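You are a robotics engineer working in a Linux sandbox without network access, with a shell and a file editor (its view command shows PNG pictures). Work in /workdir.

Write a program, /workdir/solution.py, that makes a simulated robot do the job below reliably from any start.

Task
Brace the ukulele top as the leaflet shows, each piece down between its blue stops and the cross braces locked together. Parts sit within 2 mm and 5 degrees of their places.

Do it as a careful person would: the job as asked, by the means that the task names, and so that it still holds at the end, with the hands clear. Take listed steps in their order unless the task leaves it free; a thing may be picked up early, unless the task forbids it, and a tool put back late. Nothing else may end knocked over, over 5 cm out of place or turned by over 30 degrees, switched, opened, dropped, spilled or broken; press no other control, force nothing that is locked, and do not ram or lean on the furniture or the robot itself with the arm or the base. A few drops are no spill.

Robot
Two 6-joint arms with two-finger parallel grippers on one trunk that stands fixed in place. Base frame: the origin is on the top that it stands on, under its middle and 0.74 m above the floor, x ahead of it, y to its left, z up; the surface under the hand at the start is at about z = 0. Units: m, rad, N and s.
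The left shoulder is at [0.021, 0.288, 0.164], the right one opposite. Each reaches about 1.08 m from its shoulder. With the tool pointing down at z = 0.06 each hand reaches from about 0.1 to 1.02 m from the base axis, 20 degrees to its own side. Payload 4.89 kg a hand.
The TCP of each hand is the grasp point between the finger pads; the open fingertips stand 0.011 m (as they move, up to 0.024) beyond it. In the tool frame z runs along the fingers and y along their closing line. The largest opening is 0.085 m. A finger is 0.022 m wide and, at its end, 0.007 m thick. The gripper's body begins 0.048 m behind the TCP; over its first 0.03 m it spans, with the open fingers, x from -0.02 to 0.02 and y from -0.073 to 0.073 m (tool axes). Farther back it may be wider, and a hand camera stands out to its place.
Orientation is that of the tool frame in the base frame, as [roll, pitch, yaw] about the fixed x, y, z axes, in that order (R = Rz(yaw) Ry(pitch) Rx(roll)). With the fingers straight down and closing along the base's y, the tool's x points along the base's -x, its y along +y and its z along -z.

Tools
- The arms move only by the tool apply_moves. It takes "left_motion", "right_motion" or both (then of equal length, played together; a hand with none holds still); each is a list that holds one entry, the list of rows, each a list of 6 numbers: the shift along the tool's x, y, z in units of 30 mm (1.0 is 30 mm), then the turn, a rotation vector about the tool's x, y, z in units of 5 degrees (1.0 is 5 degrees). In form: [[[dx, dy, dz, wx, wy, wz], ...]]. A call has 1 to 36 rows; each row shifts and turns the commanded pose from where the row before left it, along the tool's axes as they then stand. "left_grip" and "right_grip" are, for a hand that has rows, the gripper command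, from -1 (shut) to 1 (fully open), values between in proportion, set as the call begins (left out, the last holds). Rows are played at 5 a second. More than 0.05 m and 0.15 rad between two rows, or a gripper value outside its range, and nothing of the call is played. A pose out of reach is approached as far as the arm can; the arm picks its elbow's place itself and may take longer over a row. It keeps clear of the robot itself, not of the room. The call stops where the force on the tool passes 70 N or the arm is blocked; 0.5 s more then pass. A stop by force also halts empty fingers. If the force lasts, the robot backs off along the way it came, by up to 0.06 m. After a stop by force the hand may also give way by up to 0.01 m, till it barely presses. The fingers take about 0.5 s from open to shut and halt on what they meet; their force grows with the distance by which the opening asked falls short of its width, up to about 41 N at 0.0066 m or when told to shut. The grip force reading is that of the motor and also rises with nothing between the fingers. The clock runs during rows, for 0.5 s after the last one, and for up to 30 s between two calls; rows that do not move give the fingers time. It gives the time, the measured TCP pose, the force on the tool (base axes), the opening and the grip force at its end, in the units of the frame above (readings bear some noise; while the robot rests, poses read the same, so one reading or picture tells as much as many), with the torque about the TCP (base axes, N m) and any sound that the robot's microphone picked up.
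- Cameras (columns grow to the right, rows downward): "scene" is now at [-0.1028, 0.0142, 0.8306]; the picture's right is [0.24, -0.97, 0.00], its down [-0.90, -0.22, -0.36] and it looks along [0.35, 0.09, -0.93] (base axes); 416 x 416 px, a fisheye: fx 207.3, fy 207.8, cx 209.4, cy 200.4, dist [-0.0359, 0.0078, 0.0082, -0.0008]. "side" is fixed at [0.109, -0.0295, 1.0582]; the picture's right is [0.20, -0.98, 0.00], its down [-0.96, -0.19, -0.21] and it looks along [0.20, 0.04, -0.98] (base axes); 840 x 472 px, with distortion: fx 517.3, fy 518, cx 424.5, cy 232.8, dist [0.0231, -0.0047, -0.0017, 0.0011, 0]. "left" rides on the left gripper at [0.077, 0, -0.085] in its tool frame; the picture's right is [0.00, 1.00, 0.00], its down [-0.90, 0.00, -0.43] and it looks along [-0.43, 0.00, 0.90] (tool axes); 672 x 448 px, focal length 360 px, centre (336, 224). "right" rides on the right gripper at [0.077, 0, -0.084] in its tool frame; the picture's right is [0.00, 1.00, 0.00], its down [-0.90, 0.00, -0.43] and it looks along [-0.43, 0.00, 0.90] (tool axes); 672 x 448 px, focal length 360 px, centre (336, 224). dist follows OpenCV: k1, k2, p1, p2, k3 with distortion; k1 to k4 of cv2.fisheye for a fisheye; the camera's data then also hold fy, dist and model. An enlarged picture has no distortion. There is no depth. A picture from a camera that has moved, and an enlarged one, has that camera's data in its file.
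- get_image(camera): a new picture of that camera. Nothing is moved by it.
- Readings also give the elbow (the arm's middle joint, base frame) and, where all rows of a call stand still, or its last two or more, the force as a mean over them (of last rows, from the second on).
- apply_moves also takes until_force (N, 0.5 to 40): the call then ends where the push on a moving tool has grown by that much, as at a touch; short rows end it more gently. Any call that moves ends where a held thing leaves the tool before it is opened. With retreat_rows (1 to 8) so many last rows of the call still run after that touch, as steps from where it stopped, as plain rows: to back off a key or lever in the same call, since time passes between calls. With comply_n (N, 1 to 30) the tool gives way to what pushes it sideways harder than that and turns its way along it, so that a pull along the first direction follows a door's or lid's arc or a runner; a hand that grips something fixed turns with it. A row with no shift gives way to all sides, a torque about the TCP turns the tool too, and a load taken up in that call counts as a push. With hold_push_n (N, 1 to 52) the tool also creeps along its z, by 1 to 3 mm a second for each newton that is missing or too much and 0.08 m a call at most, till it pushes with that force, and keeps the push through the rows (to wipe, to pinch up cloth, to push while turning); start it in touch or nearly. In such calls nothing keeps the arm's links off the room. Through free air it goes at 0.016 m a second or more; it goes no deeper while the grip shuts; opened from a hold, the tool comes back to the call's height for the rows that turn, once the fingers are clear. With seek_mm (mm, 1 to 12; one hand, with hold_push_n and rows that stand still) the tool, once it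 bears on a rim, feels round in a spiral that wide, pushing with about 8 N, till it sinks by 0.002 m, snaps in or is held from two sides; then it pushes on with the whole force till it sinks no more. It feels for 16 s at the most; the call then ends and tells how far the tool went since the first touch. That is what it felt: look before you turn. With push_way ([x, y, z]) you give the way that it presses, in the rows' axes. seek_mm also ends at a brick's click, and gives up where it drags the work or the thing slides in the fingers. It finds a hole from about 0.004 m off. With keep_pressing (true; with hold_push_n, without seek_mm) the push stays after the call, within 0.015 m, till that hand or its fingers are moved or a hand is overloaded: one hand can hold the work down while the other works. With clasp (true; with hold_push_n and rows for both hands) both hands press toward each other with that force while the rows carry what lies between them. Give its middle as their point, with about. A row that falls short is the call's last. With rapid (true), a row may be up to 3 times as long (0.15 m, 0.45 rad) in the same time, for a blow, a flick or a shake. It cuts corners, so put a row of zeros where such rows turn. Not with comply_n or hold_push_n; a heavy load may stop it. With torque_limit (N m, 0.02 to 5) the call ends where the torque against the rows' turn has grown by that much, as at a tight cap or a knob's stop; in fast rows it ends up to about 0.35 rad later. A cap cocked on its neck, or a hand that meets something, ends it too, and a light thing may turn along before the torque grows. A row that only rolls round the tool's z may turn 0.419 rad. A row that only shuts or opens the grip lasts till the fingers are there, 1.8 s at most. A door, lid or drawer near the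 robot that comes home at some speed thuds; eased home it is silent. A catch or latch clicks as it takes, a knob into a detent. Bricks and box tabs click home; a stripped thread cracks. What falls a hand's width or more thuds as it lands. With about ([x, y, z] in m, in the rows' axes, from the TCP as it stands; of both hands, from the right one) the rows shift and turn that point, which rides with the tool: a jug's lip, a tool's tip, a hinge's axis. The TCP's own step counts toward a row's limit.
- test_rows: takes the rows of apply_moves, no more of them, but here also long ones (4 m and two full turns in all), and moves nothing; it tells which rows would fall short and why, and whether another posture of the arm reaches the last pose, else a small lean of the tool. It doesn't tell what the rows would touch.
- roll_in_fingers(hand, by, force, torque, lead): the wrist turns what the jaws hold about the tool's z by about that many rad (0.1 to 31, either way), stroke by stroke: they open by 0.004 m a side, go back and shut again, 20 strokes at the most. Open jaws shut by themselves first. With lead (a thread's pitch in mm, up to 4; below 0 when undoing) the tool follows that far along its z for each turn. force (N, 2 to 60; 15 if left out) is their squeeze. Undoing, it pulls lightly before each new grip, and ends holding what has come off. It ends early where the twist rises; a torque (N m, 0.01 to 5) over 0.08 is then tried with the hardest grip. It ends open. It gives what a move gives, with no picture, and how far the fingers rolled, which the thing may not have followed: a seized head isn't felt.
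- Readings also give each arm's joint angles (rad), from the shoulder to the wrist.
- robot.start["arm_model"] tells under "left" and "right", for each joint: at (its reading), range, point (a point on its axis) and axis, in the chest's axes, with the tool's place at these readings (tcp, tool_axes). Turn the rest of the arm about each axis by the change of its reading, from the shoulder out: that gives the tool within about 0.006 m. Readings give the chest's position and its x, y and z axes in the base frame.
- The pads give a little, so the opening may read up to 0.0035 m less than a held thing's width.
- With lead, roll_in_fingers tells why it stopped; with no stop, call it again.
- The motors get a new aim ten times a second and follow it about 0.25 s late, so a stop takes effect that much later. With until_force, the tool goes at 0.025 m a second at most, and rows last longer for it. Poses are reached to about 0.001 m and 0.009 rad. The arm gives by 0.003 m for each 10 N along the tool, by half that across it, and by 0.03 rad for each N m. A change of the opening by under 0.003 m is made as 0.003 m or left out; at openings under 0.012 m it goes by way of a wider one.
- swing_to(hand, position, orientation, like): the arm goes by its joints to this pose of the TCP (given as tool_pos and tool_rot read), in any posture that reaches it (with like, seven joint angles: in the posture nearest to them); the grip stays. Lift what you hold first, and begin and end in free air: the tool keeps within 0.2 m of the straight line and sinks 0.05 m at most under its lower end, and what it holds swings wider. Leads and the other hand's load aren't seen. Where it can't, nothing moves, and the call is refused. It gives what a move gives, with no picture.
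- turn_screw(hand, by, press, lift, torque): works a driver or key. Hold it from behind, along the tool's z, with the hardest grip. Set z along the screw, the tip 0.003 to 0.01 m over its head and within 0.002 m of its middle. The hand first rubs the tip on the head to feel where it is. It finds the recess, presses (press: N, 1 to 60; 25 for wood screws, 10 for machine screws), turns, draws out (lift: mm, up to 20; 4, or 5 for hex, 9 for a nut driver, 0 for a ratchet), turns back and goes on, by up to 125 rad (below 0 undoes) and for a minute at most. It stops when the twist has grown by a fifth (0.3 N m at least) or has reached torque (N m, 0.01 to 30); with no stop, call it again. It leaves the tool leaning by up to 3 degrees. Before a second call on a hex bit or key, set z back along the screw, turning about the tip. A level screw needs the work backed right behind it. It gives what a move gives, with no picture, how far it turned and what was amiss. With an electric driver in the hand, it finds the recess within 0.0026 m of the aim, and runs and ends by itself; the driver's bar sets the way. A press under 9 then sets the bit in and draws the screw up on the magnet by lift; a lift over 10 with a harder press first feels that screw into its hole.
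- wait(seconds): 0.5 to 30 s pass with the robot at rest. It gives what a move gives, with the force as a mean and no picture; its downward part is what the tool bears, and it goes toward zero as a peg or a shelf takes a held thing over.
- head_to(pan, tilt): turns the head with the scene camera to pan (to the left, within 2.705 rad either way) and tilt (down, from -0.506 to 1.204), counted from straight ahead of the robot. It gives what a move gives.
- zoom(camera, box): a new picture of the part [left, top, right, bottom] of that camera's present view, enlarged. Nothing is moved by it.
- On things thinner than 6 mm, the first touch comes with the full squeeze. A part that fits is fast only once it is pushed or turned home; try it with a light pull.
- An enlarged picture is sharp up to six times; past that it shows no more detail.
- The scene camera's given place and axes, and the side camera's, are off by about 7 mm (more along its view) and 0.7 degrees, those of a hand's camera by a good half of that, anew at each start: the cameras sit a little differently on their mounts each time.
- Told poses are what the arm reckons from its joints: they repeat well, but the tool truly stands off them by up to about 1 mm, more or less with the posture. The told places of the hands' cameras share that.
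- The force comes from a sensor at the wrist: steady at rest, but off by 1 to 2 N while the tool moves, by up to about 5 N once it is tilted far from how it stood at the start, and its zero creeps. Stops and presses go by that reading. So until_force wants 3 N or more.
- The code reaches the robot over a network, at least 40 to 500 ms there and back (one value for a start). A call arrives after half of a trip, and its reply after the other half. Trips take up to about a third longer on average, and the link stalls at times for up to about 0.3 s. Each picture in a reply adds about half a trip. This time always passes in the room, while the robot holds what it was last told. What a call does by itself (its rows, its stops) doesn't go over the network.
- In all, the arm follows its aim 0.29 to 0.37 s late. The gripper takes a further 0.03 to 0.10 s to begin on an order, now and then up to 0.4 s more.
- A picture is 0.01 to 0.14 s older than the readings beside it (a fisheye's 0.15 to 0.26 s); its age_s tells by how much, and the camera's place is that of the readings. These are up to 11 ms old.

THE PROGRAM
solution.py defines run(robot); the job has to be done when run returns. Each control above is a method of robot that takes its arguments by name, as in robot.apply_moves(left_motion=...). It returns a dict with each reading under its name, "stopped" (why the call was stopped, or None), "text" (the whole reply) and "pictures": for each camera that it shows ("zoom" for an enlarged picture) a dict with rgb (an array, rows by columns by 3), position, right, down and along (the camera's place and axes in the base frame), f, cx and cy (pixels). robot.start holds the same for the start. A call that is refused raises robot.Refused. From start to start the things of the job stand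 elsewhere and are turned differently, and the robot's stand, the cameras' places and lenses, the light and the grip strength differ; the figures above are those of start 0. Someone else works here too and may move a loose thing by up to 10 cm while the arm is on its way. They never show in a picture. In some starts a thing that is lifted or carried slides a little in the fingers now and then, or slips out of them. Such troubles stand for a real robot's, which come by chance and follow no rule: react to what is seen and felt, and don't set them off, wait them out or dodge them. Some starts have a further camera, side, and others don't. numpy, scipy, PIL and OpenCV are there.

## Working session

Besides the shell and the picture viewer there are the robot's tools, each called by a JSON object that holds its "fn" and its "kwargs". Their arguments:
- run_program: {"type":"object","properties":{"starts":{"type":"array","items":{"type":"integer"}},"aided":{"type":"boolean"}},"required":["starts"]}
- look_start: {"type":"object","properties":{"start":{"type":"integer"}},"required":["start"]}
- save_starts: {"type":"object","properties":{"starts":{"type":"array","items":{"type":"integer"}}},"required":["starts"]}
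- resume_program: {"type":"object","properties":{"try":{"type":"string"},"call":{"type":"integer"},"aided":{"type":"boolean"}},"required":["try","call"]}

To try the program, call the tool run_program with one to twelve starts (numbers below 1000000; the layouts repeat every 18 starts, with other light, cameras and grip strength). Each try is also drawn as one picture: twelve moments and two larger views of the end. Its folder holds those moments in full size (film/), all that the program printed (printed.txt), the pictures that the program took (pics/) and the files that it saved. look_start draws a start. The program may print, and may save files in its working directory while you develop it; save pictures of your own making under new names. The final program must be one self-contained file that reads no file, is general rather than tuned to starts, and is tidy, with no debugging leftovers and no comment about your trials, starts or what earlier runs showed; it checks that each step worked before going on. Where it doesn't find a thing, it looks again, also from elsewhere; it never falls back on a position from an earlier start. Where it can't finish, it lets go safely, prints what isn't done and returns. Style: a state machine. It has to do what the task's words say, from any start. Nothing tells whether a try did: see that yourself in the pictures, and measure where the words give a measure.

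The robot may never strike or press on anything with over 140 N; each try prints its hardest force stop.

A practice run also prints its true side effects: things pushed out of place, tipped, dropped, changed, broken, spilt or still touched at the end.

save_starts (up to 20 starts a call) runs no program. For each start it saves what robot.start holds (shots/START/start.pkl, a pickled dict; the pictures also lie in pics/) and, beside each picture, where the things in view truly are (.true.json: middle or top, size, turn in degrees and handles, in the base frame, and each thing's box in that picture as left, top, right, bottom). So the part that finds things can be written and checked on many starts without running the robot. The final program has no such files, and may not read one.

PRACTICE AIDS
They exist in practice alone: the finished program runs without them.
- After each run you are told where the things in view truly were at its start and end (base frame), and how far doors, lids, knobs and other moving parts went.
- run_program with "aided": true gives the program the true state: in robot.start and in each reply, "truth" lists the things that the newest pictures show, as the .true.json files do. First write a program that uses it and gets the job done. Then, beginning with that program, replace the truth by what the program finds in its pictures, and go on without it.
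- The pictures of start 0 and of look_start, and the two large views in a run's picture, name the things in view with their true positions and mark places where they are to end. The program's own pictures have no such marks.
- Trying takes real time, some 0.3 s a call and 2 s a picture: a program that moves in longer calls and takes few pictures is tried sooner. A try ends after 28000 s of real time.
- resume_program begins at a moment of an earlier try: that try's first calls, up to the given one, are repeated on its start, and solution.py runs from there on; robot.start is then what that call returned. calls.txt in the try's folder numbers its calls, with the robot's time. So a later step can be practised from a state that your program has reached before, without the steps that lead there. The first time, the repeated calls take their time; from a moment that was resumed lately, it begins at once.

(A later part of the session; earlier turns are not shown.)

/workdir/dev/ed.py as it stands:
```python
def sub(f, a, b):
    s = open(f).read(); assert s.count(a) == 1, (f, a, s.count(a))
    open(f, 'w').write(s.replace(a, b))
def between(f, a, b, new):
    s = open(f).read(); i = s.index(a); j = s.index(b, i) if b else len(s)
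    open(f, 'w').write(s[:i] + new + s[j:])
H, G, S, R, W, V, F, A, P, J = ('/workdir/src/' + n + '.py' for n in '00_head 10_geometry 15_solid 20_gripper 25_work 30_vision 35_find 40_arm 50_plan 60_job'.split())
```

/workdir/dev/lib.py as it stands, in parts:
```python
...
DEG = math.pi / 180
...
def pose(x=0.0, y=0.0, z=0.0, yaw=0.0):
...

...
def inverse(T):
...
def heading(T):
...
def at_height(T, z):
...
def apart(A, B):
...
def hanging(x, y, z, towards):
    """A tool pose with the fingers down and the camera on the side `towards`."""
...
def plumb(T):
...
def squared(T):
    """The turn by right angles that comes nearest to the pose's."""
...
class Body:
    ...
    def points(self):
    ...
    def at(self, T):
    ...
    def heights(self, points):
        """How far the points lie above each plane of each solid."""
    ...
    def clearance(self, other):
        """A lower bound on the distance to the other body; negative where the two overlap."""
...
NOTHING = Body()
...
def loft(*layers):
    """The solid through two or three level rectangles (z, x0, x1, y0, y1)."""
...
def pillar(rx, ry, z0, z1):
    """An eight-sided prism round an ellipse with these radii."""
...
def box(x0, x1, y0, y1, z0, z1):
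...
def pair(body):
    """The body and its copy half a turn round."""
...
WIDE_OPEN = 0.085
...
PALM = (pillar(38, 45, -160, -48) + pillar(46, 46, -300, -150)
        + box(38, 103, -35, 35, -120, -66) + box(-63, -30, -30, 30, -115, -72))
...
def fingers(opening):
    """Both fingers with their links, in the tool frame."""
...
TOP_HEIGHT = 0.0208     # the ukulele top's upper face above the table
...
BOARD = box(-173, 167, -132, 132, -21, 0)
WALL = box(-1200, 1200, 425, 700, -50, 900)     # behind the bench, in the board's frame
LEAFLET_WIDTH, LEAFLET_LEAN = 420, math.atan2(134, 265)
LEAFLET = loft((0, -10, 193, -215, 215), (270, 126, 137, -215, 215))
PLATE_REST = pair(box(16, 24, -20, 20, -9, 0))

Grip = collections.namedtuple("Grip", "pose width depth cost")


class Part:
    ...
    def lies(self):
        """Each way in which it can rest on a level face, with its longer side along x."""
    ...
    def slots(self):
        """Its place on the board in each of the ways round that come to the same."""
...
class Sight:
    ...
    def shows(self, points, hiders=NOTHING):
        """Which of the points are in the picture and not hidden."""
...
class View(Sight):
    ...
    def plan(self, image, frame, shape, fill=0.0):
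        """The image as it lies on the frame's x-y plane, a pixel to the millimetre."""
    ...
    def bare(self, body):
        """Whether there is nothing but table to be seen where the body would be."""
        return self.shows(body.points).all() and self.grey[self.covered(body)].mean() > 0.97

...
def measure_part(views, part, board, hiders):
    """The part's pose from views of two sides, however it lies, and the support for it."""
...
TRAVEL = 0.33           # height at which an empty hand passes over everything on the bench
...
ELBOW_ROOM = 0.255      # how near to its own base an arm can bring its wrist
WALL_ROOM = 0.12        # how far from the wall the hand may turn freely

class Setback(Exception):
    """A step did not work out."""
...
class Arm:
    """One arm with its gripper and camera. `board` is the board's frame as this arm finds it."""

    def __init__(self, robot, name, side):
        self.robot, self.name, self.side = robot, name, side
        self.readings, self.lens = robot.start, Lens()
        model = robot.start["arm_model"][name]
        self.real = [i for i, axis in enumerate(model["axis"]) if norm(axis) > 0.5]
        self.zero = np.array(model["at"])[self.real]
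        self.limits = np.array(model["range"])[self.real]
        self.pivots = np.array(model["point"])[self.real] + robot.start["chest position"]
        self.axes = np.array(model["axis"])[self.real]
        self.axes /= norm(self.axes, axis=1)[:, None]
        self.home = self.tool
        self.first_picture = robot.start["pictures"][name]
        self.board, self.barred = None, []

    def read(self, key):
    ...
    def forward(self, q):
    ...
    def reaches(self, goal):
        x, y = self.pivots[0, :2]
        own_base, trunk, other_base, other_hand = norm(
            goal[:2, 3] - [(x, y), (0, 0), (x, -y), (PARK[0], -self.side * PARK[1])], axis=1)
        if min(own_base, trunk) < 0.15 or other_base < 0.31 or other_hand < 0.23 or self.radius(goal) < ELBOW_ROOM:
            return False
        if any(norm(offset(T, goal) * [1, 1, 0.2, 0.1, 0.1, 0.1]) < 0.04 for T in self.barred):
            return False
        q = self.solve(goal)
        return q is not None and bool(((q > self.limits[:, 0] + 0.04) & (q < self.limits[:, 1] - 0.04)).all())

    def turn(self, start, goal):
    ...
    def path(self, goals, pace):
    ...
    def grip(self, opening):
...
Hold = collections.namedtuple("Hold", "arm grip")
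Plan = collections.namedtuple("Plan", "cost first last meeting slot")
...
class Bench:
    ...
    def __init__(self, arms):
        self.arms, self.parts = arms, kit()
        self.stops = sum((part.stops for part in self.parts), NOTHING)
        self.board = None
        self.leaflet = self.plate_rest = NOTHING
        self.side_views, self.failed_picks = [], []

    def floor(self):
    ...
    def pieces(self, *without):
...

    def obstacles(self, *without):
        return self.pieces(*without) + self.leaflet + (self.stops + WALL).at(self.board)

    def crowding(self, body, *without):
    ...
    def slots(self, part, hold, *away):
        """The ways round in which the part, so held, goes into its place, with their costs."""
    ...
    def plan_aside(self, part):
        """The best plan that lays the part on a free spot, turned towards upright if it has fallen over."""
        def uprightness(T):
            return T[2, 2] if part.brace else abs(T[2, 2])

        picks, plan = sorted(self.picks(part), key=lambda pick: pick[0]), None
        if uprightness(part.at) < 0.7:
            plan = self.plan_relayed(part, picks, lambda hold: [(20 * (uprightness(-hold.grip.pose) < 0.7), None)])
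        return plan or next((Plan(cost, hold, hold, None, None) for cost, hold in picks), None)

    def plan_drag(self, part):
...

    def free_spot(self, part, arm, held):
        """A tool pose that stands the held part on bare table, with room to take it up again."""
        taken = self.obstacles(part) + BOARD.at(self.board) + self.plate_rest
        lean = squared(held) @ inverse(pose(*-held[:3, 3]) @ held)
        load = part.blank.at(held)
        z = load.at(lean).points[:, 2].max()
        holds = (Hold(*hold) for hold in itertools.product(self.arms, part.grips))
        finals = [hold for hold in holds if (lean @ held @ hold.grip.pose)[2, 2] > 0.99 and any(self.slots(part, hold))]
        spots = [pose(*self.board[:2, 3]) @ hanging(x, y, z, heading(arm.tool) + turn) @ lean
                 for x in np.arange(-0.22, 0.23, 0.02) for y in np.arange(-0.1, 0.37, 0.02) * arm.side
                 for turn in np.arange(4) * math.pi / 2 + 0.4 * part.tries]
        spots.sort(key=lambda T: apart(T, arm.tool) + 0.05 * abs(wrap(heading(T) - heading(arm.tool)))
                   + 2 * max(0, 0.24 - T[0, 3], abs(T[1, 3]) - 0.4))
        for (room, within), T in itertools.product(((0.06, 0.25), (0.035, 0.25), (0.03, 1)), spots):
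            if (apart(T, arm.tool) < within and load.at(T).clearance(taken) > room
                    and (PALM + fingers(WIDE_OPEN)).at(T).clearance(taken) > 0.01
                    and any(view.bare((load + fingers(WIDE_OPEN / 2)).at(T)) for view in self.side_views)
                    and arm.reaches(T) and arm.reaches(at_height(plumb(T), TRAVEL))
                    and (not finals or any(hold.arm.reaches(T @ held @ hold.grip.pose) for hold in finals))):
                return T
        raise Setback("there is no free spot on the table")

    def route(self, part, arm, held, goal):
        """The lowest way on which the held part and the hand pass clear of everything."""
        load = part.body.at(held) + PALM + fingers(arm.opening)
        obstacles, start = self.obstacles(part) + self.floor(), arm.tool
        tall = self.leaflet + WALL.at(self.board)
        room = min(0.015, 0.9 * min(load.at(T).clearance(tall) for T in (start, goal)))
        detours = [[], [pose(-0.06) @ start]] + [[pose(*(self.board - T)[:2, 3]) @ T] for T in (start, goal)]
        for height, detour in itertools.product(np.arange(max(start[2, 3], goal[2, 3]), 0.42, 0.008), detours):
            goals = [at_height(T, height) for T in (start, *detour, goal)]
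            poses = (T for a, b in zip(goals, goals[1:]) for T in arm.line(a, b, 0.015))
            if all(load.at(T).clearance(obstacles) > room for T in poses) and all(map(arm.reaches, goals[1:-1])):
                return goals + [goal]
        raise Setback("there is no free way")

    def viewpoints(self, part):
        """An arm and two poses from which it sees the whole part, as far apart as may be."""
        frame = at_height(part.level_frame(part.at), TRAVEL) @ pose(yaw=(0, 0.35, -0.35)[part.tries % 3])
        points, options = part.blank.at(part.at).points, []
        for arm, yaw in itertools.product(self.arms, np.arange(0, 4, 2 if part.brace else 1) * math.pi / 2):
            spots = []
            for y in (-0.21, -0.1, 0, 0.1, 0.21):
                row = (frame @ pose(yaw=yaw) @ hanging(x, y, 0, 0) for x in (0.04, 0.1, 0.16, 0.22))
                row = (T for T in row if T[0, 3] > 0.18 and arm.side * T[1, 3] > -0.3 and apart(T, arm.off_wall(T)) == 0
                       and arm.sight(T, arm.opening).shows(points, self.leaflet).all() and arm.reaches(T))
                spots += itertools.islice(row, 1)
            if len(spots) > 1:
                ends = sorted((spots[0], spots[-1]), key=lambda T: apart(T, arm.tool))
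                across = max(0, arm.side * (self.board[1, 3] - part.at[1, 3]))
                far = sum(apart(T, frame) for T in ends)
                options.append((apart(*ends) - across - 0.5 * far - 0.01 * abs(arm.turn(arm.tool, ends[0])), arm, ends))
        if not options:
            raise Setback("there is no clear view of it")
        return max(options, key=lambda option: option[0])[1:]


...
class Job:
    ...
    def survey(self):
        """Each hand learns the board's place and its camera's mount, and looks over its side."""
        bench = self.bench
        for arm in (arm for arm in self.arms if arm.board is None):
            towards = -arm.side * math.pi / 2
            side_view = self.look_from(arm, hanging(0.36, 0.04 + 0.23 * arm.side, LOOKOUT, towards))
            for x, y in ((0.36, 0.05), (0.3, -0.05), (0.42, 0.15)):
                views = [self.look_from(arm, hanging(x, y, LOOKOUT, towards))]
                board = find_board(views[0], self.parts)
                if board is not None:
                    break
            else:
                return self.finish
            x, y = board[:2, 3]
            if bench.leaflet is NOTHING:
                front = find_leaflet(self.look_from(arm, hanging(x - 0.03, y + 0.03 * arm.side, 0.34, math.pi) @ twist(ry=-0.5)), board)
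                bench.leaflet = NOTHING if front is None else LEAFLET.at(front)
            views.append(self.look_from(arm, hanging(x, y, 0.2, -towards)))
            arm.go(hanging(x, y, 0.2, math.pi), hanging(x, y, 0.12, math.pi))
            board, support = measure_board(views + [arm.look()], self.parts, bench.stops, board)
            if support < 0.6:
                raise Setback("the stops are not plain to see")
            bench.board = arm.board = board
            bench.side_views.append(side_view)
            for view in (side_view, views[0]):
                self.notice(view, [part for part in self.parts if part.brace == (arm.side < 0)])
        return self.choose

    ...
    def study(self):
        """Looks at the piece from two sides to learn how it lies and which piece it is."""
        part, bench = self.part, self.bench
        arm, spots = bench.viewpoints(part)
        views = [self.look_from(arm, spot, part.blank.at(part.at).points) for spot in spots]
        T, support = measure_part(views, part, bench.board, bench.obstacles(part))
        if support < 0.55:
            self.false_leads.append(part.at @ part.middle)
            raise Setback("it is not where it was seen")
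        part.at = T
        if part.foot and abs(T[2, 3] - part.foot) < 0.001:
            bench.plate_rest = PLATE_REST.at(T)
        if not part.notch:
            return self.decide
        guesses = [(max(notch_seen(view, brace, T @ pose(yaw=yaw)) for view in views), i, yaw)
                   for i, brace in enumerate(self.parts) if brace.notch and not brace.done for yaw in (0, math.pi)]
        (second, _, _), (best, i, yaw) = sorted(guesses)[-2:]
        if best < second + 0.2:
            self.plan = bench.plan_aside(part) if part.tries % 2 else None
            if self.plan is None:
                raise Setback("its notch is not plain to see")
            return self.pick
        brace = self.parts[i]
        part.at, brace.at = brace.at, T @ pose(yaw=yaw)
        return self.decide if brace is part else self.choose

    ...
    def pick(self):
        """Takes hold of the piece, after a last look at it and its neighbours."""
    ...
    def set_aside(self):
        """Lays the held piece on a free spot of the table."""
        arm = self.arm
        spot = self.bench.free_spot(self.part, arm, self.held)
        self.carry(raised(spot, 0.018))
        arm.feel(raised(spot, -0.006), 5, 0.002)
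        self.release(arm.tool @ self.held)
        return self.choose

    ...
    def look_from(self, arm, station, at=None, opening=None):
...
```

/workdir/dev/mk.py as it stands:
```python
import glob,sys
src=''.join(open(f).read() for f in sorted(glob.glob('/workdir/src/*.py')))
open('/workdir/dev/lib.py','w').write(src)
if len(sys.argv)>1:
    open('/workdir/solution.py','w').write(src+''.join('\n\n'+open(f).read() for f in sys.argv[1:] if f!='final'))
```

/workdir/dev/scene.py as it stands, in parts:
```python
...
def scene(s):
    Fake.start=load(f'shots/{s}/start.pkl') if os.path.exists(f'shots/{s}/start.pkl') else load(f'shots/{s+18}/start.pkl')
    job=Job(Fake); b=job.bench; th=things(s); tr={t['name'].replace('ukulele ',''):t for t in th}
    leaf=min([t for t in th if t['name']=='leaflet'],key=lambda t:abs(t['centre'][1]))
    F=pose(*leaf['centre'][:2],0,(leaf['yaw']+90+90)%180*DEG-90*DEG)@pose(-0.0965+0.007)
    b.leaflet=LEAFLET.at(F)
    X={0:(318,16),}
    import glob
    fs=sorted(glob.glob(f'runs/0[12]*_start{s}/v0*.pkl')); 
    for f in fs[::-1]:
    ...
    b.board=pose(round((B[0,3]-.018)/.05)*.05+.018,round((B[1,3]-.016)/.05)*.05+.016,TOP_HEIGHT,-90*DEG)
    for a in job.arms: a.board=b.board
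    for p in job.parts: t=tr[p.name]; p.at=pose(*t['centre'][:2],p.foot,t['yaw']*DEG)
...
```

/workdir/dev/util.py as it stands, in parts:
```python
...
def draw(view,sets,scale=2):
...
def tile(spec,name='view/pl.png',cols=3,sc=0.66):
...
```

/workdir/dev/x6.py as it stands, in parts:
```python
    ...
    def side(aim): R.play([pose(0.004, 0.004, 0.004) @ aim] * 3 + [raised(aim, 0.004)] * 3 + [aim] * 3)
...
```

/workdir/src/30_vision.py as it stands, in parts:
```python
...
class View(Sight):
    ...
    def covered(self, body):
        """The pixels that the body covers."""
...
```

View /workdir/view/pl.png

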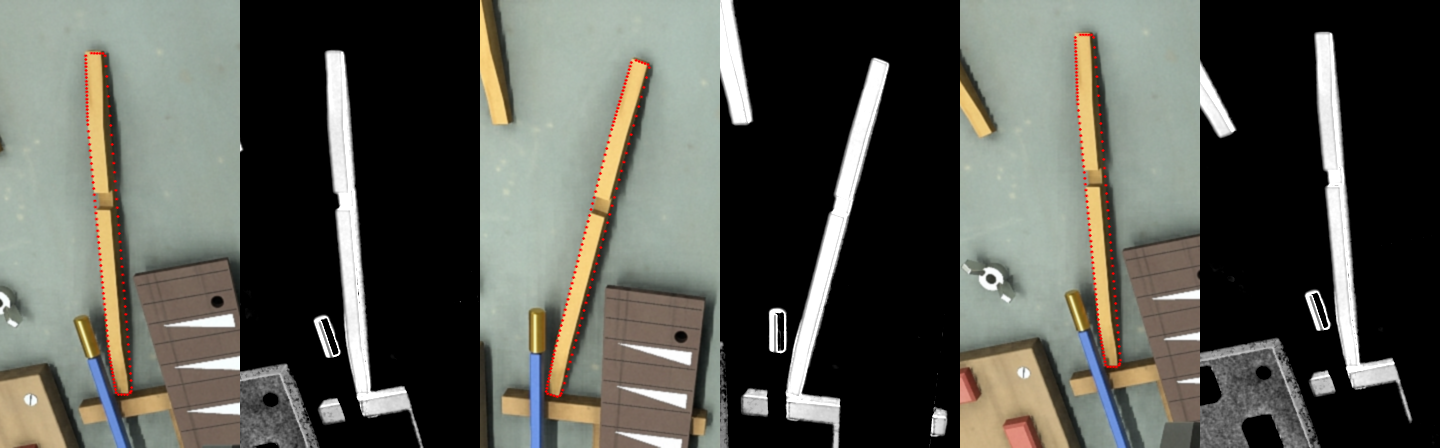

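```bash
cd /workdir && grep -A5 '== set_aside lower' runs/027_start2/log.txt | tail -5 | cut -c1-170; python3 - <<'E'
import sys; sys.path.insert(0,'dev')
from scene import *
job=scene(2); p=job.parts[1]; v=V('027_start2',1)
T=pose(.4415,-.266,0,77.6*DEG)@p.lies()[1]
b=p.blank.at(T); m=v.covered(b); print(m.sum(), v.grey[m].mean())
im=np.hstack([draw(v,[(b,(0,0,255))],1),np.uint8(255*np.dstack([v.grey]*3))])
cv2.imwrite('view/pl.png',im)
E
```

```text
  #186 t445 r [456.8 -225.2 46.8 79.0] e[-0.8 -0.7 -0.2 -0.0 -0.1 0.2] F[-0.3 0.0 0.1] M[0.0 -0.4 -0.1] w15.9 g44 
  #187 t449 r [457.7 -224.4 29.0 78.9] e[0.2 0.0 -6.4 -0.1 -0.7 0.3] F[-0.5 0.6 3.0] M[-2.3 -0.8 0.1] w15.9 g44 row 14 (right hand): the force on the tool change
  #188 t451 r [457.4 -224.6 27.8 78.9] e[-0.2 -0.3 1.2 0.1 0.6 0.0] F[-0.2 0.5 0.2] M[-0.6 -0.2 0.1] w23.7 g0 
  #189 t454 r [458.0 -224.3 98.0 78.9] e[0.3 0.5 -0.2 0.0 0.0 0.0] F[-0.2 0.2 -0.4] M[-0.3 -0.3 -0.2] w23.7 g0 
== study lower cross brace t454 call189 cpu66
2012 0.952286282306163
```

View /workdir/view/pl.png

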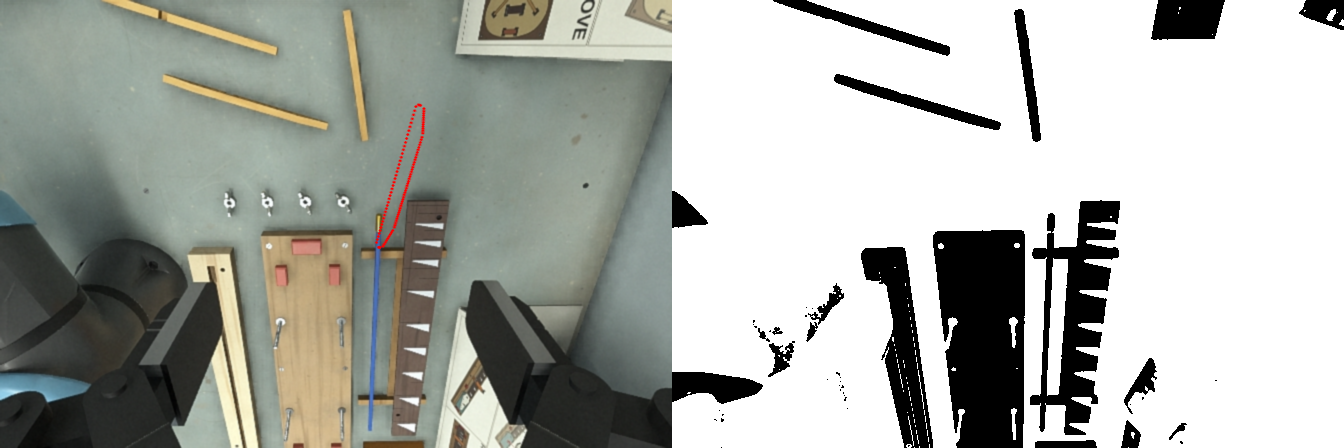

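```bash
cd /workdir && sed -n '/== pick bridge plate t1[0-9][0-9] call82/,/== study/p' runs/027_start6/log.txt | cut -c1-150; python3 - <<'E'
import sys; sys.path.insert(0,'dev')
from util import *
tile([('027_start6',n) for n in (21,23,24)])
E
```

```text
(no output)
```

View /workdir/view/pl.png

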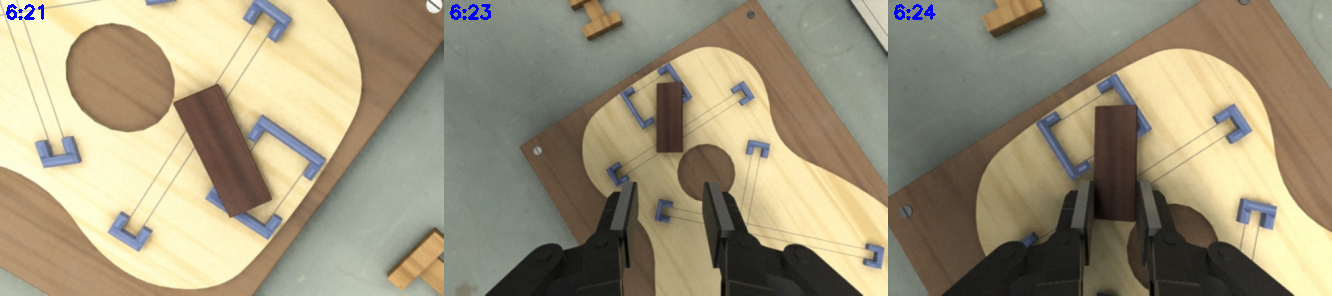

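```bash
cd /workdir && python3 - <<'E'
import sys; sys.path.insert(0,'dev')
from ed import *
between(W,'WALL = box','PLATE_REST','''LEAFLET_WIDTH, LEAFLET_LEAN = 420, math.atan2(134, 265)
LEAFLET = loft((0, -10, 193, -215, 215), (270, 126, 137, -215, 215))
''')
sub(W,'''
Grip = collections''','''
# Round the board, in its frame: the wall behind the bench, and the workplaces to either side.
WALL = box(-1200, 1200, 425, 700, -50, 900)
NEXT_LEAFLET = LEAFLET.at(pose(-0.704, 0.012, -TOP_HEIGHT, math.pi / 2))
NEIGHBOURS = pair(box(392, 1200, -425, 425, -21, 20))

Grip = collections''')
sub(A,'''WALL_ROOM = 0.12 ''','''WRIST_ROOM = 0.06       # how far the wrist's joints keep from tall things
WALL_ROOM = 0.12 ''')
sub(A,'self.board, self.barred = None, []','self.board, self.tall, self.barred = None, NOTHING, []')
sub(A,'''`board` is the board's frame as this arm finds it."""''','''

    `board` is the board's frame as this arm finds it, and `tall` what its wrist must not touch.
    """'''.replace(' \n','\n'))
s=open(A).read().replace('camera. \n','camera.\n'); open(A,'w').write(s)
sub(A,'''        return q is not None and bool(((q > self.limits[:, 0] + 0.04) & (q < self.limits[:, 1] - 0.04)).all())
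''','''        if q is None or (q < self.limits[:, 0] + 0.04).any() or (q > self.limits[:, 1] - 0.04).any():
            return False
        return bool((self.tall.heights(self.forward(q)[1][3:]).max(-1) > WRIST_ROOM).all())
''')
sub(P,'''        self.leaflet = self.plate_rest = NOTHING
''','''        self.leaflet = self.plate_rest = NOTHING
        self.bases = sum((pillar(95, 95, 0, 100).at(pose(*arm.pivots[0, :2])) for arm in arms), NOTHING)
''')
sub(P,'''    def obstacles(self, *without):
        return self.pieces(*without) + self.leaflet + (self.stops + WALL).at(self.board)
''','''    def tall(self):
        return self.leaflet + (WALL + NEXT_LEAFLET).at(self.board)

    def obstacles(self, *without):
        return self.pieces(*without) + self.tall() + self.bases + self.stops.at(self.board)
''')
sub(P,'''        tall = self.leaflet + WALL.at(self.board)
        room = min(0.015, 0.9 * min(load.at(T).clearance(tall) for T in (start, goal)))''','''        room = min(0.015, 0.9 * min(load.at(T).clearance(self.tall()) for T in (start, goal)))''')
sub(P,'.shows(points, self.leaflet).all()','.shows(points, arm.tall).all()')
sub(P,'''        return plan or next((Plan(cost, hold, hold, None, None) for cost, hold in picks), None)
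''','''        if plan:
            return plan
        plans = []
        for arm in self.arms:
            for cost, hold in itertools.islice((pick for pick in picks if pick[1].arm is arm), 1):
                spots = self.free_spots(part, arm, inverse(hold.grip.pose), part.at @ hold.grip.pose)
                plans += [Plan(cost + more, hold, hold, None, None) for more, _ in itertools.islice(spots, 1)]
        return min(plans, key=lambda plan: plan.cost, default=None)
''')
between(P,'    def free_spot','    def route','''    def free_spots(self, part, arm, held, start):
        """Costs and tool poses that stand the held part on bare table, with room to take it up again."""
        taken = self.obstacles(part) + (BOARD + NEIGHBOURS).at(self.board) + self.plate_rest
        lean = squared(held) @ inverse(pose(*-held[:3, 3]) @ held)
        load = part.blank.at(held)
        z = load.at(lean).points[:, 2].max()
        holds = (Hold(*hold) for hold in itertools.product(self.arms, part.grips))
        finals = [hold for hold in holds if (lean @ held @ hold.grip.pose)[2, 2] > 0.99 and any(self.slots(part, hold))]
        spots = []
        for x, y, turn in itertools.product(np.arange(-0.22, 0.27, 0.02), np.arange(-0.1, 0.37, 0.02), range(-3, 5)):
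            T = pose(*self.board[:2, 3]) @ hanging(x, y * arm.side, z, heading(start) + turn * math.pi / 4) @ lean
            room = load.at(T).clearance(taken)
            if room > 0.02:
                awkward = max(0, 0.24 - T[0, 3], abs(T[1, 3]) - 0.4) + max(0, 0.08 - room)
                spots.append((5 * apart(T, start) + 0.2 * abs(turn) + 30 * awkward, T))
        spots.sort(key=lambda spot: spot[0])
        for unseen, (cost, T) in itertools.product((False, True), spots):
            if ((PALM + fingers(WIDE_OPEN)).at(T).clearance(taken) > 0.01
                    and (unseen or any(view.bare(load.at(T)) for view in self.overviews))
                    and arm.reaches(T) and arm.reaches(at_height(plumb(T), TRAVEL))
                    and (not finals or any(hold.arm.reaches(T @ held @ hold.grip.pose) for hold in finals))):
                yield cost + 2 * unseen, T

''')
sub(P,'self.side_views, self.failed_picks','self.overviews, self.failed_picks')
sub(J,'bench.side_views.append(side_view)','arm.tall = bench.tall()\n            bench.overviews.append(side_view)')
sub(J,'''        spot = self.bench.free_spot(self.part, arm, self.held)
''','''        _, spot = next(self.bench.free_spots(self.part, arm, self.held, arm.tool), (0, None))
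        if spot is None:
            raise Setback("there is no free spot on the table")
''')
sub(J,'''        arm, spots = bench.viewpoints(part)
        views = [self.look_from(arm, spot, part.blank.at(part.at).points) for spot in spots]
        T, support = measure_part(views, part, bench.board, bench.obstacles(part))
        if support < 0.55:
            self.false_leads.append(part.at @ part.middle)
            raise Setback("it is not where it was seen")
''','''        self.false_leads.append(part.at @ part.middle)
        arm, spots = bench.viewpoints(part)
        views = [self.look_from(arm, spot, part.blank.at(part.at).points) for spot in spots]
        T, support = measure_part(views, part, bench.board, bench.obstacles(part))
        if support < 0.55:
            raise Setback("it is not where it was seen")
        self.false_leads.pop()
''')
sub(V,'.mean() > 0.97','.mean() > 0.99')
sub('dev/scene.py','for a in job.arms: a.board=b.board','for a in job.arms: a.board=b.board; a.tall=b.tall()')
E
python3 dev/mk.py; grep -n 'side_views\|free_spot' dev/*.py | grep -v lib.py | cut -c1-120; cat dev/t7.py; cat dev/mc2.py | head -40
```

```text
# offline planning over all layouts
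from lay import *
class Fake: pass
for s in range(18):
    Fake.start=load(f'shots/{s}/start.pkl') if os.path.exists(f'shots/{s}/start.pkl') else load(f'shots/{s+18}/start.pkl')
    job=Job(Fake); b=job.bench; th=things(s); tr={t['name'].replace('ukulele ',''):t for t in th}
    leaf=min([t for t in th if t['name']=='leaflet'],key=lambda t:abs(t['centre'][1]))
    F=pose(*leaf['centre'][:2],0,(leaf['yaw']+90+90)%180*DEG-90*DEG)@pose(-0.0965+0.007)
    b.leaflet=LEAFLET.at(F); b.board=pose(0.318 if F[0,3]<0.54 else 0.368,round((F[1,3]-0.016)/0.05).__mul__(0.05).__add__(0.016).clip(0.016,0.116) if 0 else float(np.clip(round((F[1,3]-0.016)/0.05)*0.05+0.016,0.016,0.116)),TOP_HEIGHT,-90*DEG)
    v=Sight.__new__(View); pic=Fake.start['pictures']['left']
    if s<12:
        l=Lens(); mkview(f'runs/007_start{s}/left_zone0.pkl',l); B=find_board(mkview(f'runs/007_start{s}/left_board1.pkl',l),job.parts)
        b.board=pose(round((B[0,3]-.018)/.05)*.05+.018,round((B[1,3]-.016)/.05)*.05+.016,TOP_HEIGHT,-90*DEG)
    for a in job.arms: a.board=b.board
    for p in job.parts: t=tr[p.name]; p.at=pose(*t['centre'][:2],p.foot,t['yaw']*DEG)
    b.plate_rest=PLATE_REST.at(job.parts[0].at)
    out=f'{s} {b.board[:2,3]}:'; t0=time.time()
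    for p in job.parts:
        arm,ends=b.viewpoints(p)
        pl=b.plan_placing(p)
        if pl is None:
            r=[(hand_room(g.width,PICK_PLAY).at(p.at@g.pose).clearance(b.obstacles(p)),hand_room(g.width,PICK_PLAY).at(p.at@g.pose).clearance(b.floor()),g.width) for g in p.grips if (p.at@g.pose)[2,2]<-.9 and g.width<.03]
            out+=f' | {p.name[:3]} NONE {np.array(max(r))*1000} picks{len(list(b.picks(p)))} slot{p.body.at(b.board@p.place).clearance(b.pieces(p)):.3f}'
        else:
            a,g=pl.first; a.readings=dict(a.readings); T=p.at@g.pose; a.readings[a.name+'_tool_pos']=T[:3,3]; a.readings[a.name+'_tool_rot']=Rotation.from_matrix(T[:3,:3]).as_euler('xyz'); a.readings[a.name+'_grip_width']=g.width
            r=b.route(p,a,inverse(g.pose),raised(b.board@pl.slot@g.pose,0.025))
            out+=f' | {p.name[:3]} {arm.name[0]}{apart(*ends)*100:.0f} {a.name[0]} {pl.cost:.1f} x{g.pose[0,3]*1000:.0f} w{g.width*1000:.0f} h{(r[0][2,3]-g.pose[2,3])*1000:.0f}'+('v' if len(r)>3 else '')
        p.at=b.board@p.place; p.done=True
    print(out,round(time.time()-t0,1))
from mc import *
bad=load('/tmp/bad.pkl'); job=scene(0); b=job.bench; ims=[]
for i,B,T,ats in bad:
    b.board=B; b.leaflet=b.plate_rest=NOTHING
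    for a in job.arms: a.board=B
    for q,at in zip(job.parts,ats): q.at=at
    p=job.parts[i]
    lifted = p.body.at(raised(p.at, 0.006)) + p.body.at(raised(p.at, 0.016))
    rows=[]
    for g in p.grips:
        G=p.at@g.pose
        if G[2,2]<-.65:
            h=hand_room(g.width,PICK_PLAY).at(G); rows.append((min(h.clearance(b.floor())+.002,h.clearance(b.obstacles(p))),h.clearance(b.floor()),any(a.reaches(G) for a in job.arms)))
    print(p.name,xyz(p.at),round(math.degrees(math.acos(abs(p.at[2,:3]).max()))),round(lifted.clearance(b.pieces(p))*1000,1),np.array(max(rows))*1000)
    im=np.full((260,260,3),255,np.uint8); c=p.at[:2,3]
    f=lambda P:np.int32(np.c_[130-(P[:,1]-c[1])*1000,130-(P[:,0]-c[0])*1000])
    for body,col in ((BOARD.at(B),(150,150,150)),(b.stops.at(B),(255,0,0)),(b.pieces(p),(0,140,0)),(p.body.at(p.at),(0,0,255))):
        for s in body.corners: cv2.polylines(im,[cv2.convexHull(f(s))],True,col,1,cv2.LINE_AA)
    cv2.rectangle(im,(0,0),(259,259),(0,0,0)); ims.append(im)
ims+=[ims[0]*0]*(-len(ims)%5)
cv2.imwrite('view/a.png',np.vstack([np.hstack(ims[i:i+5]) for i in range(0,len(ims),5)]))
```

```bash
cd /workdir; ls; ls dev src runs 2>/dev/null; wc -l src/*; df -h . | tail -1
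```

```text
dev
pics
runs
shots
solution.py
src
start0
view
dev:
arm0.py
base.py
colstat.py
drop.py
ed.py
ev.sh
fit1.py
lay.py
lib.py
log.py
mc.py
mc2.py
mk.py
pk2png.py
proto.py
q1.py
q10.py
q11.py
q12.py
q13.py
q14.py
q15.py
q16.py
q17.py
q18.py
q19.py
q2.py
q3.py
q4.py
q5.py
q6.py
q7.py
q8.py
q9.py
scene.py
sm.sh
src_015
src_027
src_old
t1.py
t10.py
t11.py
t12.py
t13.py
t2.py
t3.py
t4.py
t5.py
t6.py
t7.py
t8.py
t9.py
tile.py
tl.sh
trace.py
util.py
x1.py
x2.py
x3.py
x4.py
x5.py
x6.py
x7.py
x8.py

runs:
017_start1
017_start2
017_start3
018_start2
019_start0
019_start2
019_start4
019_start5
019_start6
019_start7
020_start10
020_start11
020_start12
020_start13
020_start14
020_start15
020_start16
020_start17
020_start8
020_start9
021_start15
022_start15
023_start1
023_start15
023_start16
023_start3
024_start1
024_start15
024_start16
024_start3
025_start1
025_start16
025_start3
026_start108
026_start109
026_start110
026_start111
026_start112
026_start113
026_start114
026_start115
026_start116
027_start0
027_start2
027_start4
027_start5
027_start6
027_start7

src:
00_head.py
10_geometry.py
15_solid.py
20_gripper.py
25_work.py
30_vision.py
35_find.py
40_arm.py
50_plan.py
60_job.py
   24 src/00_head.py
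   80 src/10_geometry.py
   67 src/15_solid.py
   28 src/20_gripper.py
  130 src/25_work.py
  186 src/30_vision.py
  185 src/35_find.py
  232 src/40_arm.py
  201 src/50_plan.py
  407 src/60_job.py
 1540 total
/dev/vda        252G  6.5G   75G   8% /
```

```bash
cd /workdir; cat src/00_head* src/10_geometry* src/15_solid* src/20_gripper* src/25_work*
```

```text
"""Braces the ukulele top: bridge plate, both cross braces, straight brace and the two blocks.

The hand cameras find the board and the pieces by fitting their outlines. A state machine
(`Job`) then takes one piece after the other, lines it up with its blue stops, seats it and
checks it by eye and by touch. A piece that is moved or lost is looked for again.
Lengths are in metres and angles in radians unless millimetres or degrees are named.
"""

import collections
import copy
import functools
import itertools
import math

import cv2
import numpy as np
from numpy.linalg import norm
from scipy.spatial import ConvexHull
from scipy.spatial.transform import Rotation

MM = 0.001
DEG = math.pi / 180


# ---------------------------------------------------------------- poses

def pose(x=0.0, y=0.0, z=0.0, yaw=0.0):
    c, s = math.cos(yaw), math.sin(yaw)
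    return np.array([[c, -s, 0, x], [s, c, 0, y], [0, 0, 1, z], [0, 0, 0, 1.0]])


def twist(x=0.0, y=0.0, z=0.0, rx=0.0, ry=0.0, rz=0.0):
    """The pose made of a shift and a rotation vector."""
    T = pose(x, y, z)
    T[:3, :3] = cv2.Rodrigues(np.array([rx, ry, rz], float))[0]
    return T


def spanned(x, y):
    """The rotation that has these x and y axes."""
    T = pose()
    T[:3, :3] = Rotation.from_matrix(np.stack([x, y, np.cross(x, y)], 1)).as_matrix()
    return T


def inverse(T):
    back = pose(*-T[:3, 3] @ T[:3, :3])
    back[:3, :3] = T[:3, :3].T
    return back


def offset(A, B):
    """Shift and rotation vector that lead from A to B, in A's axes."""
    D = inverse(A) @ B
    return np.r_[D[:3, 3], Rotation.from_matrix(D[:3, :3]).as_rotvec()]


def apply(T, points):
    return points @ T[:3, :3].T + T[:3, 3]


def heading(T):
    return math.atan2(T[1, 0], T[0, 0])


def wrap(angle):
    return (angle + math.pi) % (2 * math.pi) - math.pi


def raised(T, by):
    return pose(z=by) @ T


def at_height(T, z):
    return raised(T, z - T[2, 3])


def apart(A, B):
    return float(norm(A[:3, 3] - B[:3, 3]))


def hanging(x, y, z, towards):
    """A tool pose with the fingers down and the camera on the side `towards`."""
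    return pose(x, y, z, towards) @ np.diag([1.0, -1.0, -1.0, 1.0])


def plumb(T):
    return hanging(*T[:3, 3], heading(T))


def backed(T, by):
    """The tool pose drawn back along the fingers."""
    return T @ pose(z=-by)


AXES = np.vstack([np.eye(3), -np.eye(3)])
RIGHT_ANGLES = [spanned(x, y).round() for x in AXES for y in AXES if x @ y == 0]


def squared(T):
    """The turn by right angles that comes nearest to the pose's."""
    return max(RIGHT_ANGLES, key=lambda R: np.trace(R.T @ T))


# ---------------------------------------------------------------- bodies

class Body:
    """A set of convex solids, each given by sixteen corners and ten planes, which may repeat."""

    def __init__(self, corners=np.zeros((0, 16, 3)), planes=np.zeros((0, 10, 4))):
        self.corners, self.planes = corners, planes

    def __add__(self, other):
        return Body(np.vstack([self.corners, other.corners]), np.vstack([self.planes, other.planes]))

    @property
    def points(self):
        return self.corners.reshape(-1, 3)

    def at(self, T):
        return Body(apply(T, self.corners), self.planes @ inverse(T))

    def heights(self, points):
        """How far the points lie above each plane of each solid."""
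        return np.tensordot(points, self.planes[..., :3], (-1, -1)) + self.planes[..., 3]

    def clearance(self, other):
        """A lower bound on the distance to the other body; negative where the two overlap."""
        mine = self.heights(other.corners).min(1).max(-1)
        theirs = other.heights(self.corners).min(1).max(-1)
        return np.maximum(mine.T, theirs).min(initial=1.0)

    def hides(self, eye, points, margin):
        """Which of the points the body, grown by the margin, hides from the eye."""
        a, b = self.heights(eye) - margin, self.heights(points) - margin
        t = a / np.where(a == b, 1e-12, a - b)
        enter = np.where(a >= b, t, 0).max(-1)
        leave = np.where(a < b, t, 1).min(-1)
        return (np.maximum(enter, 0) < np.minimum(leave, 1)).any(-1)


NOTHING = Body()


def hull(corners):
    """The solid round these corners, which are given in millimetres."""
    corners = MM * np.array(corners, float)
    planes = np.unique(ConvexHull(corners).equations.round(7), axis=0)
    return Body(np.resize(corners, (1, 16, 3)), np.resize(planes, (1, 10, 4)))


def loft(*layers):
    """The solid through two or three level rectangles (z, x0, x1, y0, y1)."""
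    return hull([(x, y, z) for z, x0, x1, y0, y1 in layers for x in (x0, x1) for y in (y0, y1)])


def pillar(rx, ry, z0, z1):
    """An eight-sided prism round an ellipse with these radii."""
    return hull([(sx * rx * a, sy * ry * b, z) for sx in (1, -1) for sy in (1, -1)
                 for a, b in ((1, 0.45), (0.45, 1)) for z in (z0, z1)])


def box(x0, x1, y0, y1, z0, z1):
    return loft((z0, x0, x1, y0, y1), (z1, x0, x1, y0, y1))


def pair(body):
    """The body and its copy half a turn round."""
    return body + body.at(pose(yaw=math.pi))


# ---------------------------------------------------------------- the gripper

WIDE_OPEN = 0.085
PICK_PLAY, RELEASE_PLAY = 0.012, 0.008      # how much wider than a piece the fingers open
PALM = (pillar(38, 45, -160, -48) + pillar(46, 46, -300, -150)
        + box(38, 103, -35, 35, -120, -66) + box(-63, -30, -30, 30, -115, -72))


def tip(opening):
    """How far the fingertips stand beyond the TCP at this opening."""
    return 0.92 * math.sqrt(0.05715 ** 2 - (opening / 2 - 0.0049) ** 2) - 0.0286


@functools.lru_cache(None)
def fingers(opening):
    """Both fingers with their links, in the tool frame."""
    end, y = tip(opening) / MM, opening / MM / 2
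    return pair(box(-11, 11, y, y + 7, end - 6, end) + box(-11, 11, y, y + 13.5, end - 38, end - 6)
                + loft((end - 36, -15, 15, y + 2, y + 20), (end - 43, -20, 20, y + 2, y + 33), (-70, -20, 20, 5, 73)))


@functools.lru_cache(None)
def hand_room(width, play):
    """The room that the hand needs to come in along its fingers and shut on this width."""
    opened = fingers(width + play)
    return PALM + fingers(width) + opened + opened.at(pose(z=-0.025))


# ---------------------------------------------------------------- the kit

TOP_HEIGHT = 0.0208     # the ukulele top's upper face above the table
STOP_HEIGHT = 0.006
JOINT_PLAY = 0.0005     # how far the cross braces may be out of line and still lock
NOTCH_AT, NOTCH_WIDTH, SCALLOP, BRACE_END = -23, 9.3, 32, 7.5       # millimetres

TABLE = box(-300, 1000, -900, 900, -50, 0)
BOARD = box(-173, 167, -132, 132, -21, 0)
LEAFLET_WIDTH, LEAFLET_LEAN = 420, math.atan2(134, 265)
LEAFLET = loft((0, -10, 193, -215, 215), (270, 126, 137, -215, 215))
PLATE_REST = pair(box(16, 24, -20, 20, -9, 0))

# Round the board, in its frame: the wall behind the bench, and the workplaces to either side.
WALL = box(-1200, 1200, 425, 700, -50, 900)
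NEXT_LEAFLET = LEAFLET.at(pose(-0.704, 0.012, -TOP_HEIGHT, math.pi / 2))
NEIGHBOURS = pair(box(392, 1200, -425, 425, -21, 20))

Grip = collections.namedtuple("Grip", "pose width depth cost")


class Part:
    """One piece of the kit. Its frame has x along it and the origin in the middle of its foot.

    `at` is where it was last seen, or None; `foot` is how high above the table it is laid out;
    `kin` are the other pieces of the same wood.
    """

    def __init__(self, name, wood, size, place, foot=0.0, notch=None):
        self.name, self.wood, self.foot, self.notch = name, wood, foot, notch
        self.brace = wood == "spruce"
        self.size = np.array(size) * MM
        self.middle = pose(z=self.size[2] / 2)
        self.blank, self.body = self.shape(*size, None), self.shape(*size, notch)
        self.place = pose(place[0] * MM, place[1] * MM, 0, place[2] * DEG)
        self.stops = pair(self.stop(*size[:2])).at(self.place)
        self.grips = list(self.list_grips())
        self.at, self.done, self.miss, self.tries, self.kin = None, False, None, 0, []

    def shape(self, length, width, height, notch):
        end, side = length / 2, width / 2
        if not self.brace:
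            return box(-end, end, -side, side, 0, height)

        def stretch(x0, x1):
            flat = np.clip((x0, x1), SCALLOP - end, end - SCALLOP)
            return loft((0, x0, x1, -side, side), (BRACE_END, x0, x1, -side, side), (height, *flat, -side, side))

        if not notch:
            return stretch(-end, end)
        x0, x1, z = NOTCH_AT - NOTCH_WIDTH / 2, NOTCH_AT + NOTCH_WIDTH / 2, 0 if notch == "up" else height / 2
        return stretch(-end, x0) + stretch(x1, end) + box(x0, x1, -side, side, z, z + height / 2)

    @staticmethod
    def stop(length, width):
        end, side = length / 2 + 0.5, width / 2 + 0.5
        bars = [(end, end + 5, -side - 5, side + 5),
                (end - 8.5, end, side, side + 5), (end - 8.5, end, -side - 5, -side)]
        return sum((loft((0, x0, x1, y0, y1), (4.1, x0, x1, y0, y1), (5.9, x0 + 1.8, x1 - 1.8, y0 + 1.8, y1 - 1.8))
                    for x0, x1, y0, y1 in bars), NOTHING)

    def extent(self, T):
        """The part's size along the axes in which it has this square pose."""
        return abs(T[:3, :3] @ self.size)

    def turned(self, rotation):
        return self.middle @ rotation @ inverse(self.middle)

    def lies(self):
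        """Each way in which it can rest on a level face, with its longer side along x."""
        found = {}
        for rotation in RIGHT_ANGLES:
            length, width, height = self.extent(rotation)
            if length > width and height < min(5 * width, 0.06):
                key = rotation[2, 2], rotation[2, 1]
                found.setdefault(key if self.brace else height, pose(z=height / 2) @ rotation @ inverse(self.middle))
        return list(found.values())

    def slots(self):
        """Its place on the board in each of the ways round that come to the same."""
        turns = [R for R in RIGHT_ANGLES if abs(R.diagonal()).all()]
        if self.brace:
            turns = [R for R in turns if R[2, 2] > 0 and (R[0, 0] > 0 or not self.notch)]
        return [self.place @ self.turned(R) for R in turns]

    def list_grips(self):
        """Tool poses, in the part's frame, that hold it and show its near end to the camera."""
        shifts = np.array([0, 8, -8, 18, -18, 30, 45, 60]) * MM
        for rotation, shift, lean in itertools.product(RIGHT_ANGLES, shifts, (0, 0.25, -0.25, 0.5, -0.5)):
            length, width, height = self.extent(rotation.T)
            spare = SCALLOP * MM if self.brace else 0.003
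            if width > 0.066 or height > 0.06 or length / 2 - shift > 0.084 or abs(shift) > length / 2 - spare:
                continue
            full = min(0.022, height - np.clip(0.2 * height, 0.0012, 0.003))
            for depth in {full, full + 0.7 * self.foot, full if lean or self.foot else 0.55 * full}:
                tips = twist(shift, 0, depth - height / 2 - 0.011 * abs(lean), ry=lean)
                T = backed(self.middle @ rotation @ tips, tip(width))
                cost = 3 * abs(shift) / length + 10 * width + 10 * abs(lean) + 8 * max(0, 1 - depth / full)
                cost += 2 * (depth < 0.004) + 1.5 * bool(self.notch and abs(T[0, 3] - NOTCH_AT * MM) < 0.016)
                yield Grip(T, width, depth, cost)

    def spine(self, T):
        """Points along the middle of the part lying at T."""
        return apply(T @ self.middle, np.linspace(-0.4, 0.4, 15)[:, None] * (self.size[0], 0, 0))

    def level_frame(self, T):
        """A level frame at the middle of the part lying at T, with x along its flatter long side."""
        along = T[:2, 0] if abs(T[2, 0]) < 0.7 else T[:2, 2]
        return pose(*(T @ self.middle)[:3, 3], math.atan2(along[1], along[0]))


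def kit():
    """The pieces in the leaflet's order. Places count from the crossing, x towards the tail."""
    half = -NOTCH_AT * math.sqrt(0.5)
    parts = [Part("bridge plate", "rosewood", (64, 24, 5), (74, 0, 90), foot=0.009),
             Part("lower cross brace", "spruce", (194, 8, 16), (half, half, 45), notch="up"),
             Part("upper cross brace", "spruce", (194, 8, 16), (half, -half, -45), notch="down"),
             Part("straight brace", "spruce", (140, 8, 15), (-102, 0, 90)),
             Part("end block", "mahogany", (52, 14, 58), (142, 0, 90)),
             Part("neck block", "mahogany", (44, 28, 52), (-144, 0, 90))]
    for part in parts:
        part.kin = [other for other in parts if other is not part and other.wood == part.wood]
    return parts


def bodies(parts):
    """Those of the parts whose places are known, as one body."""
    return sum((part.body.at(part.at) for part in parts if part.at is not None), NOTHING)
```

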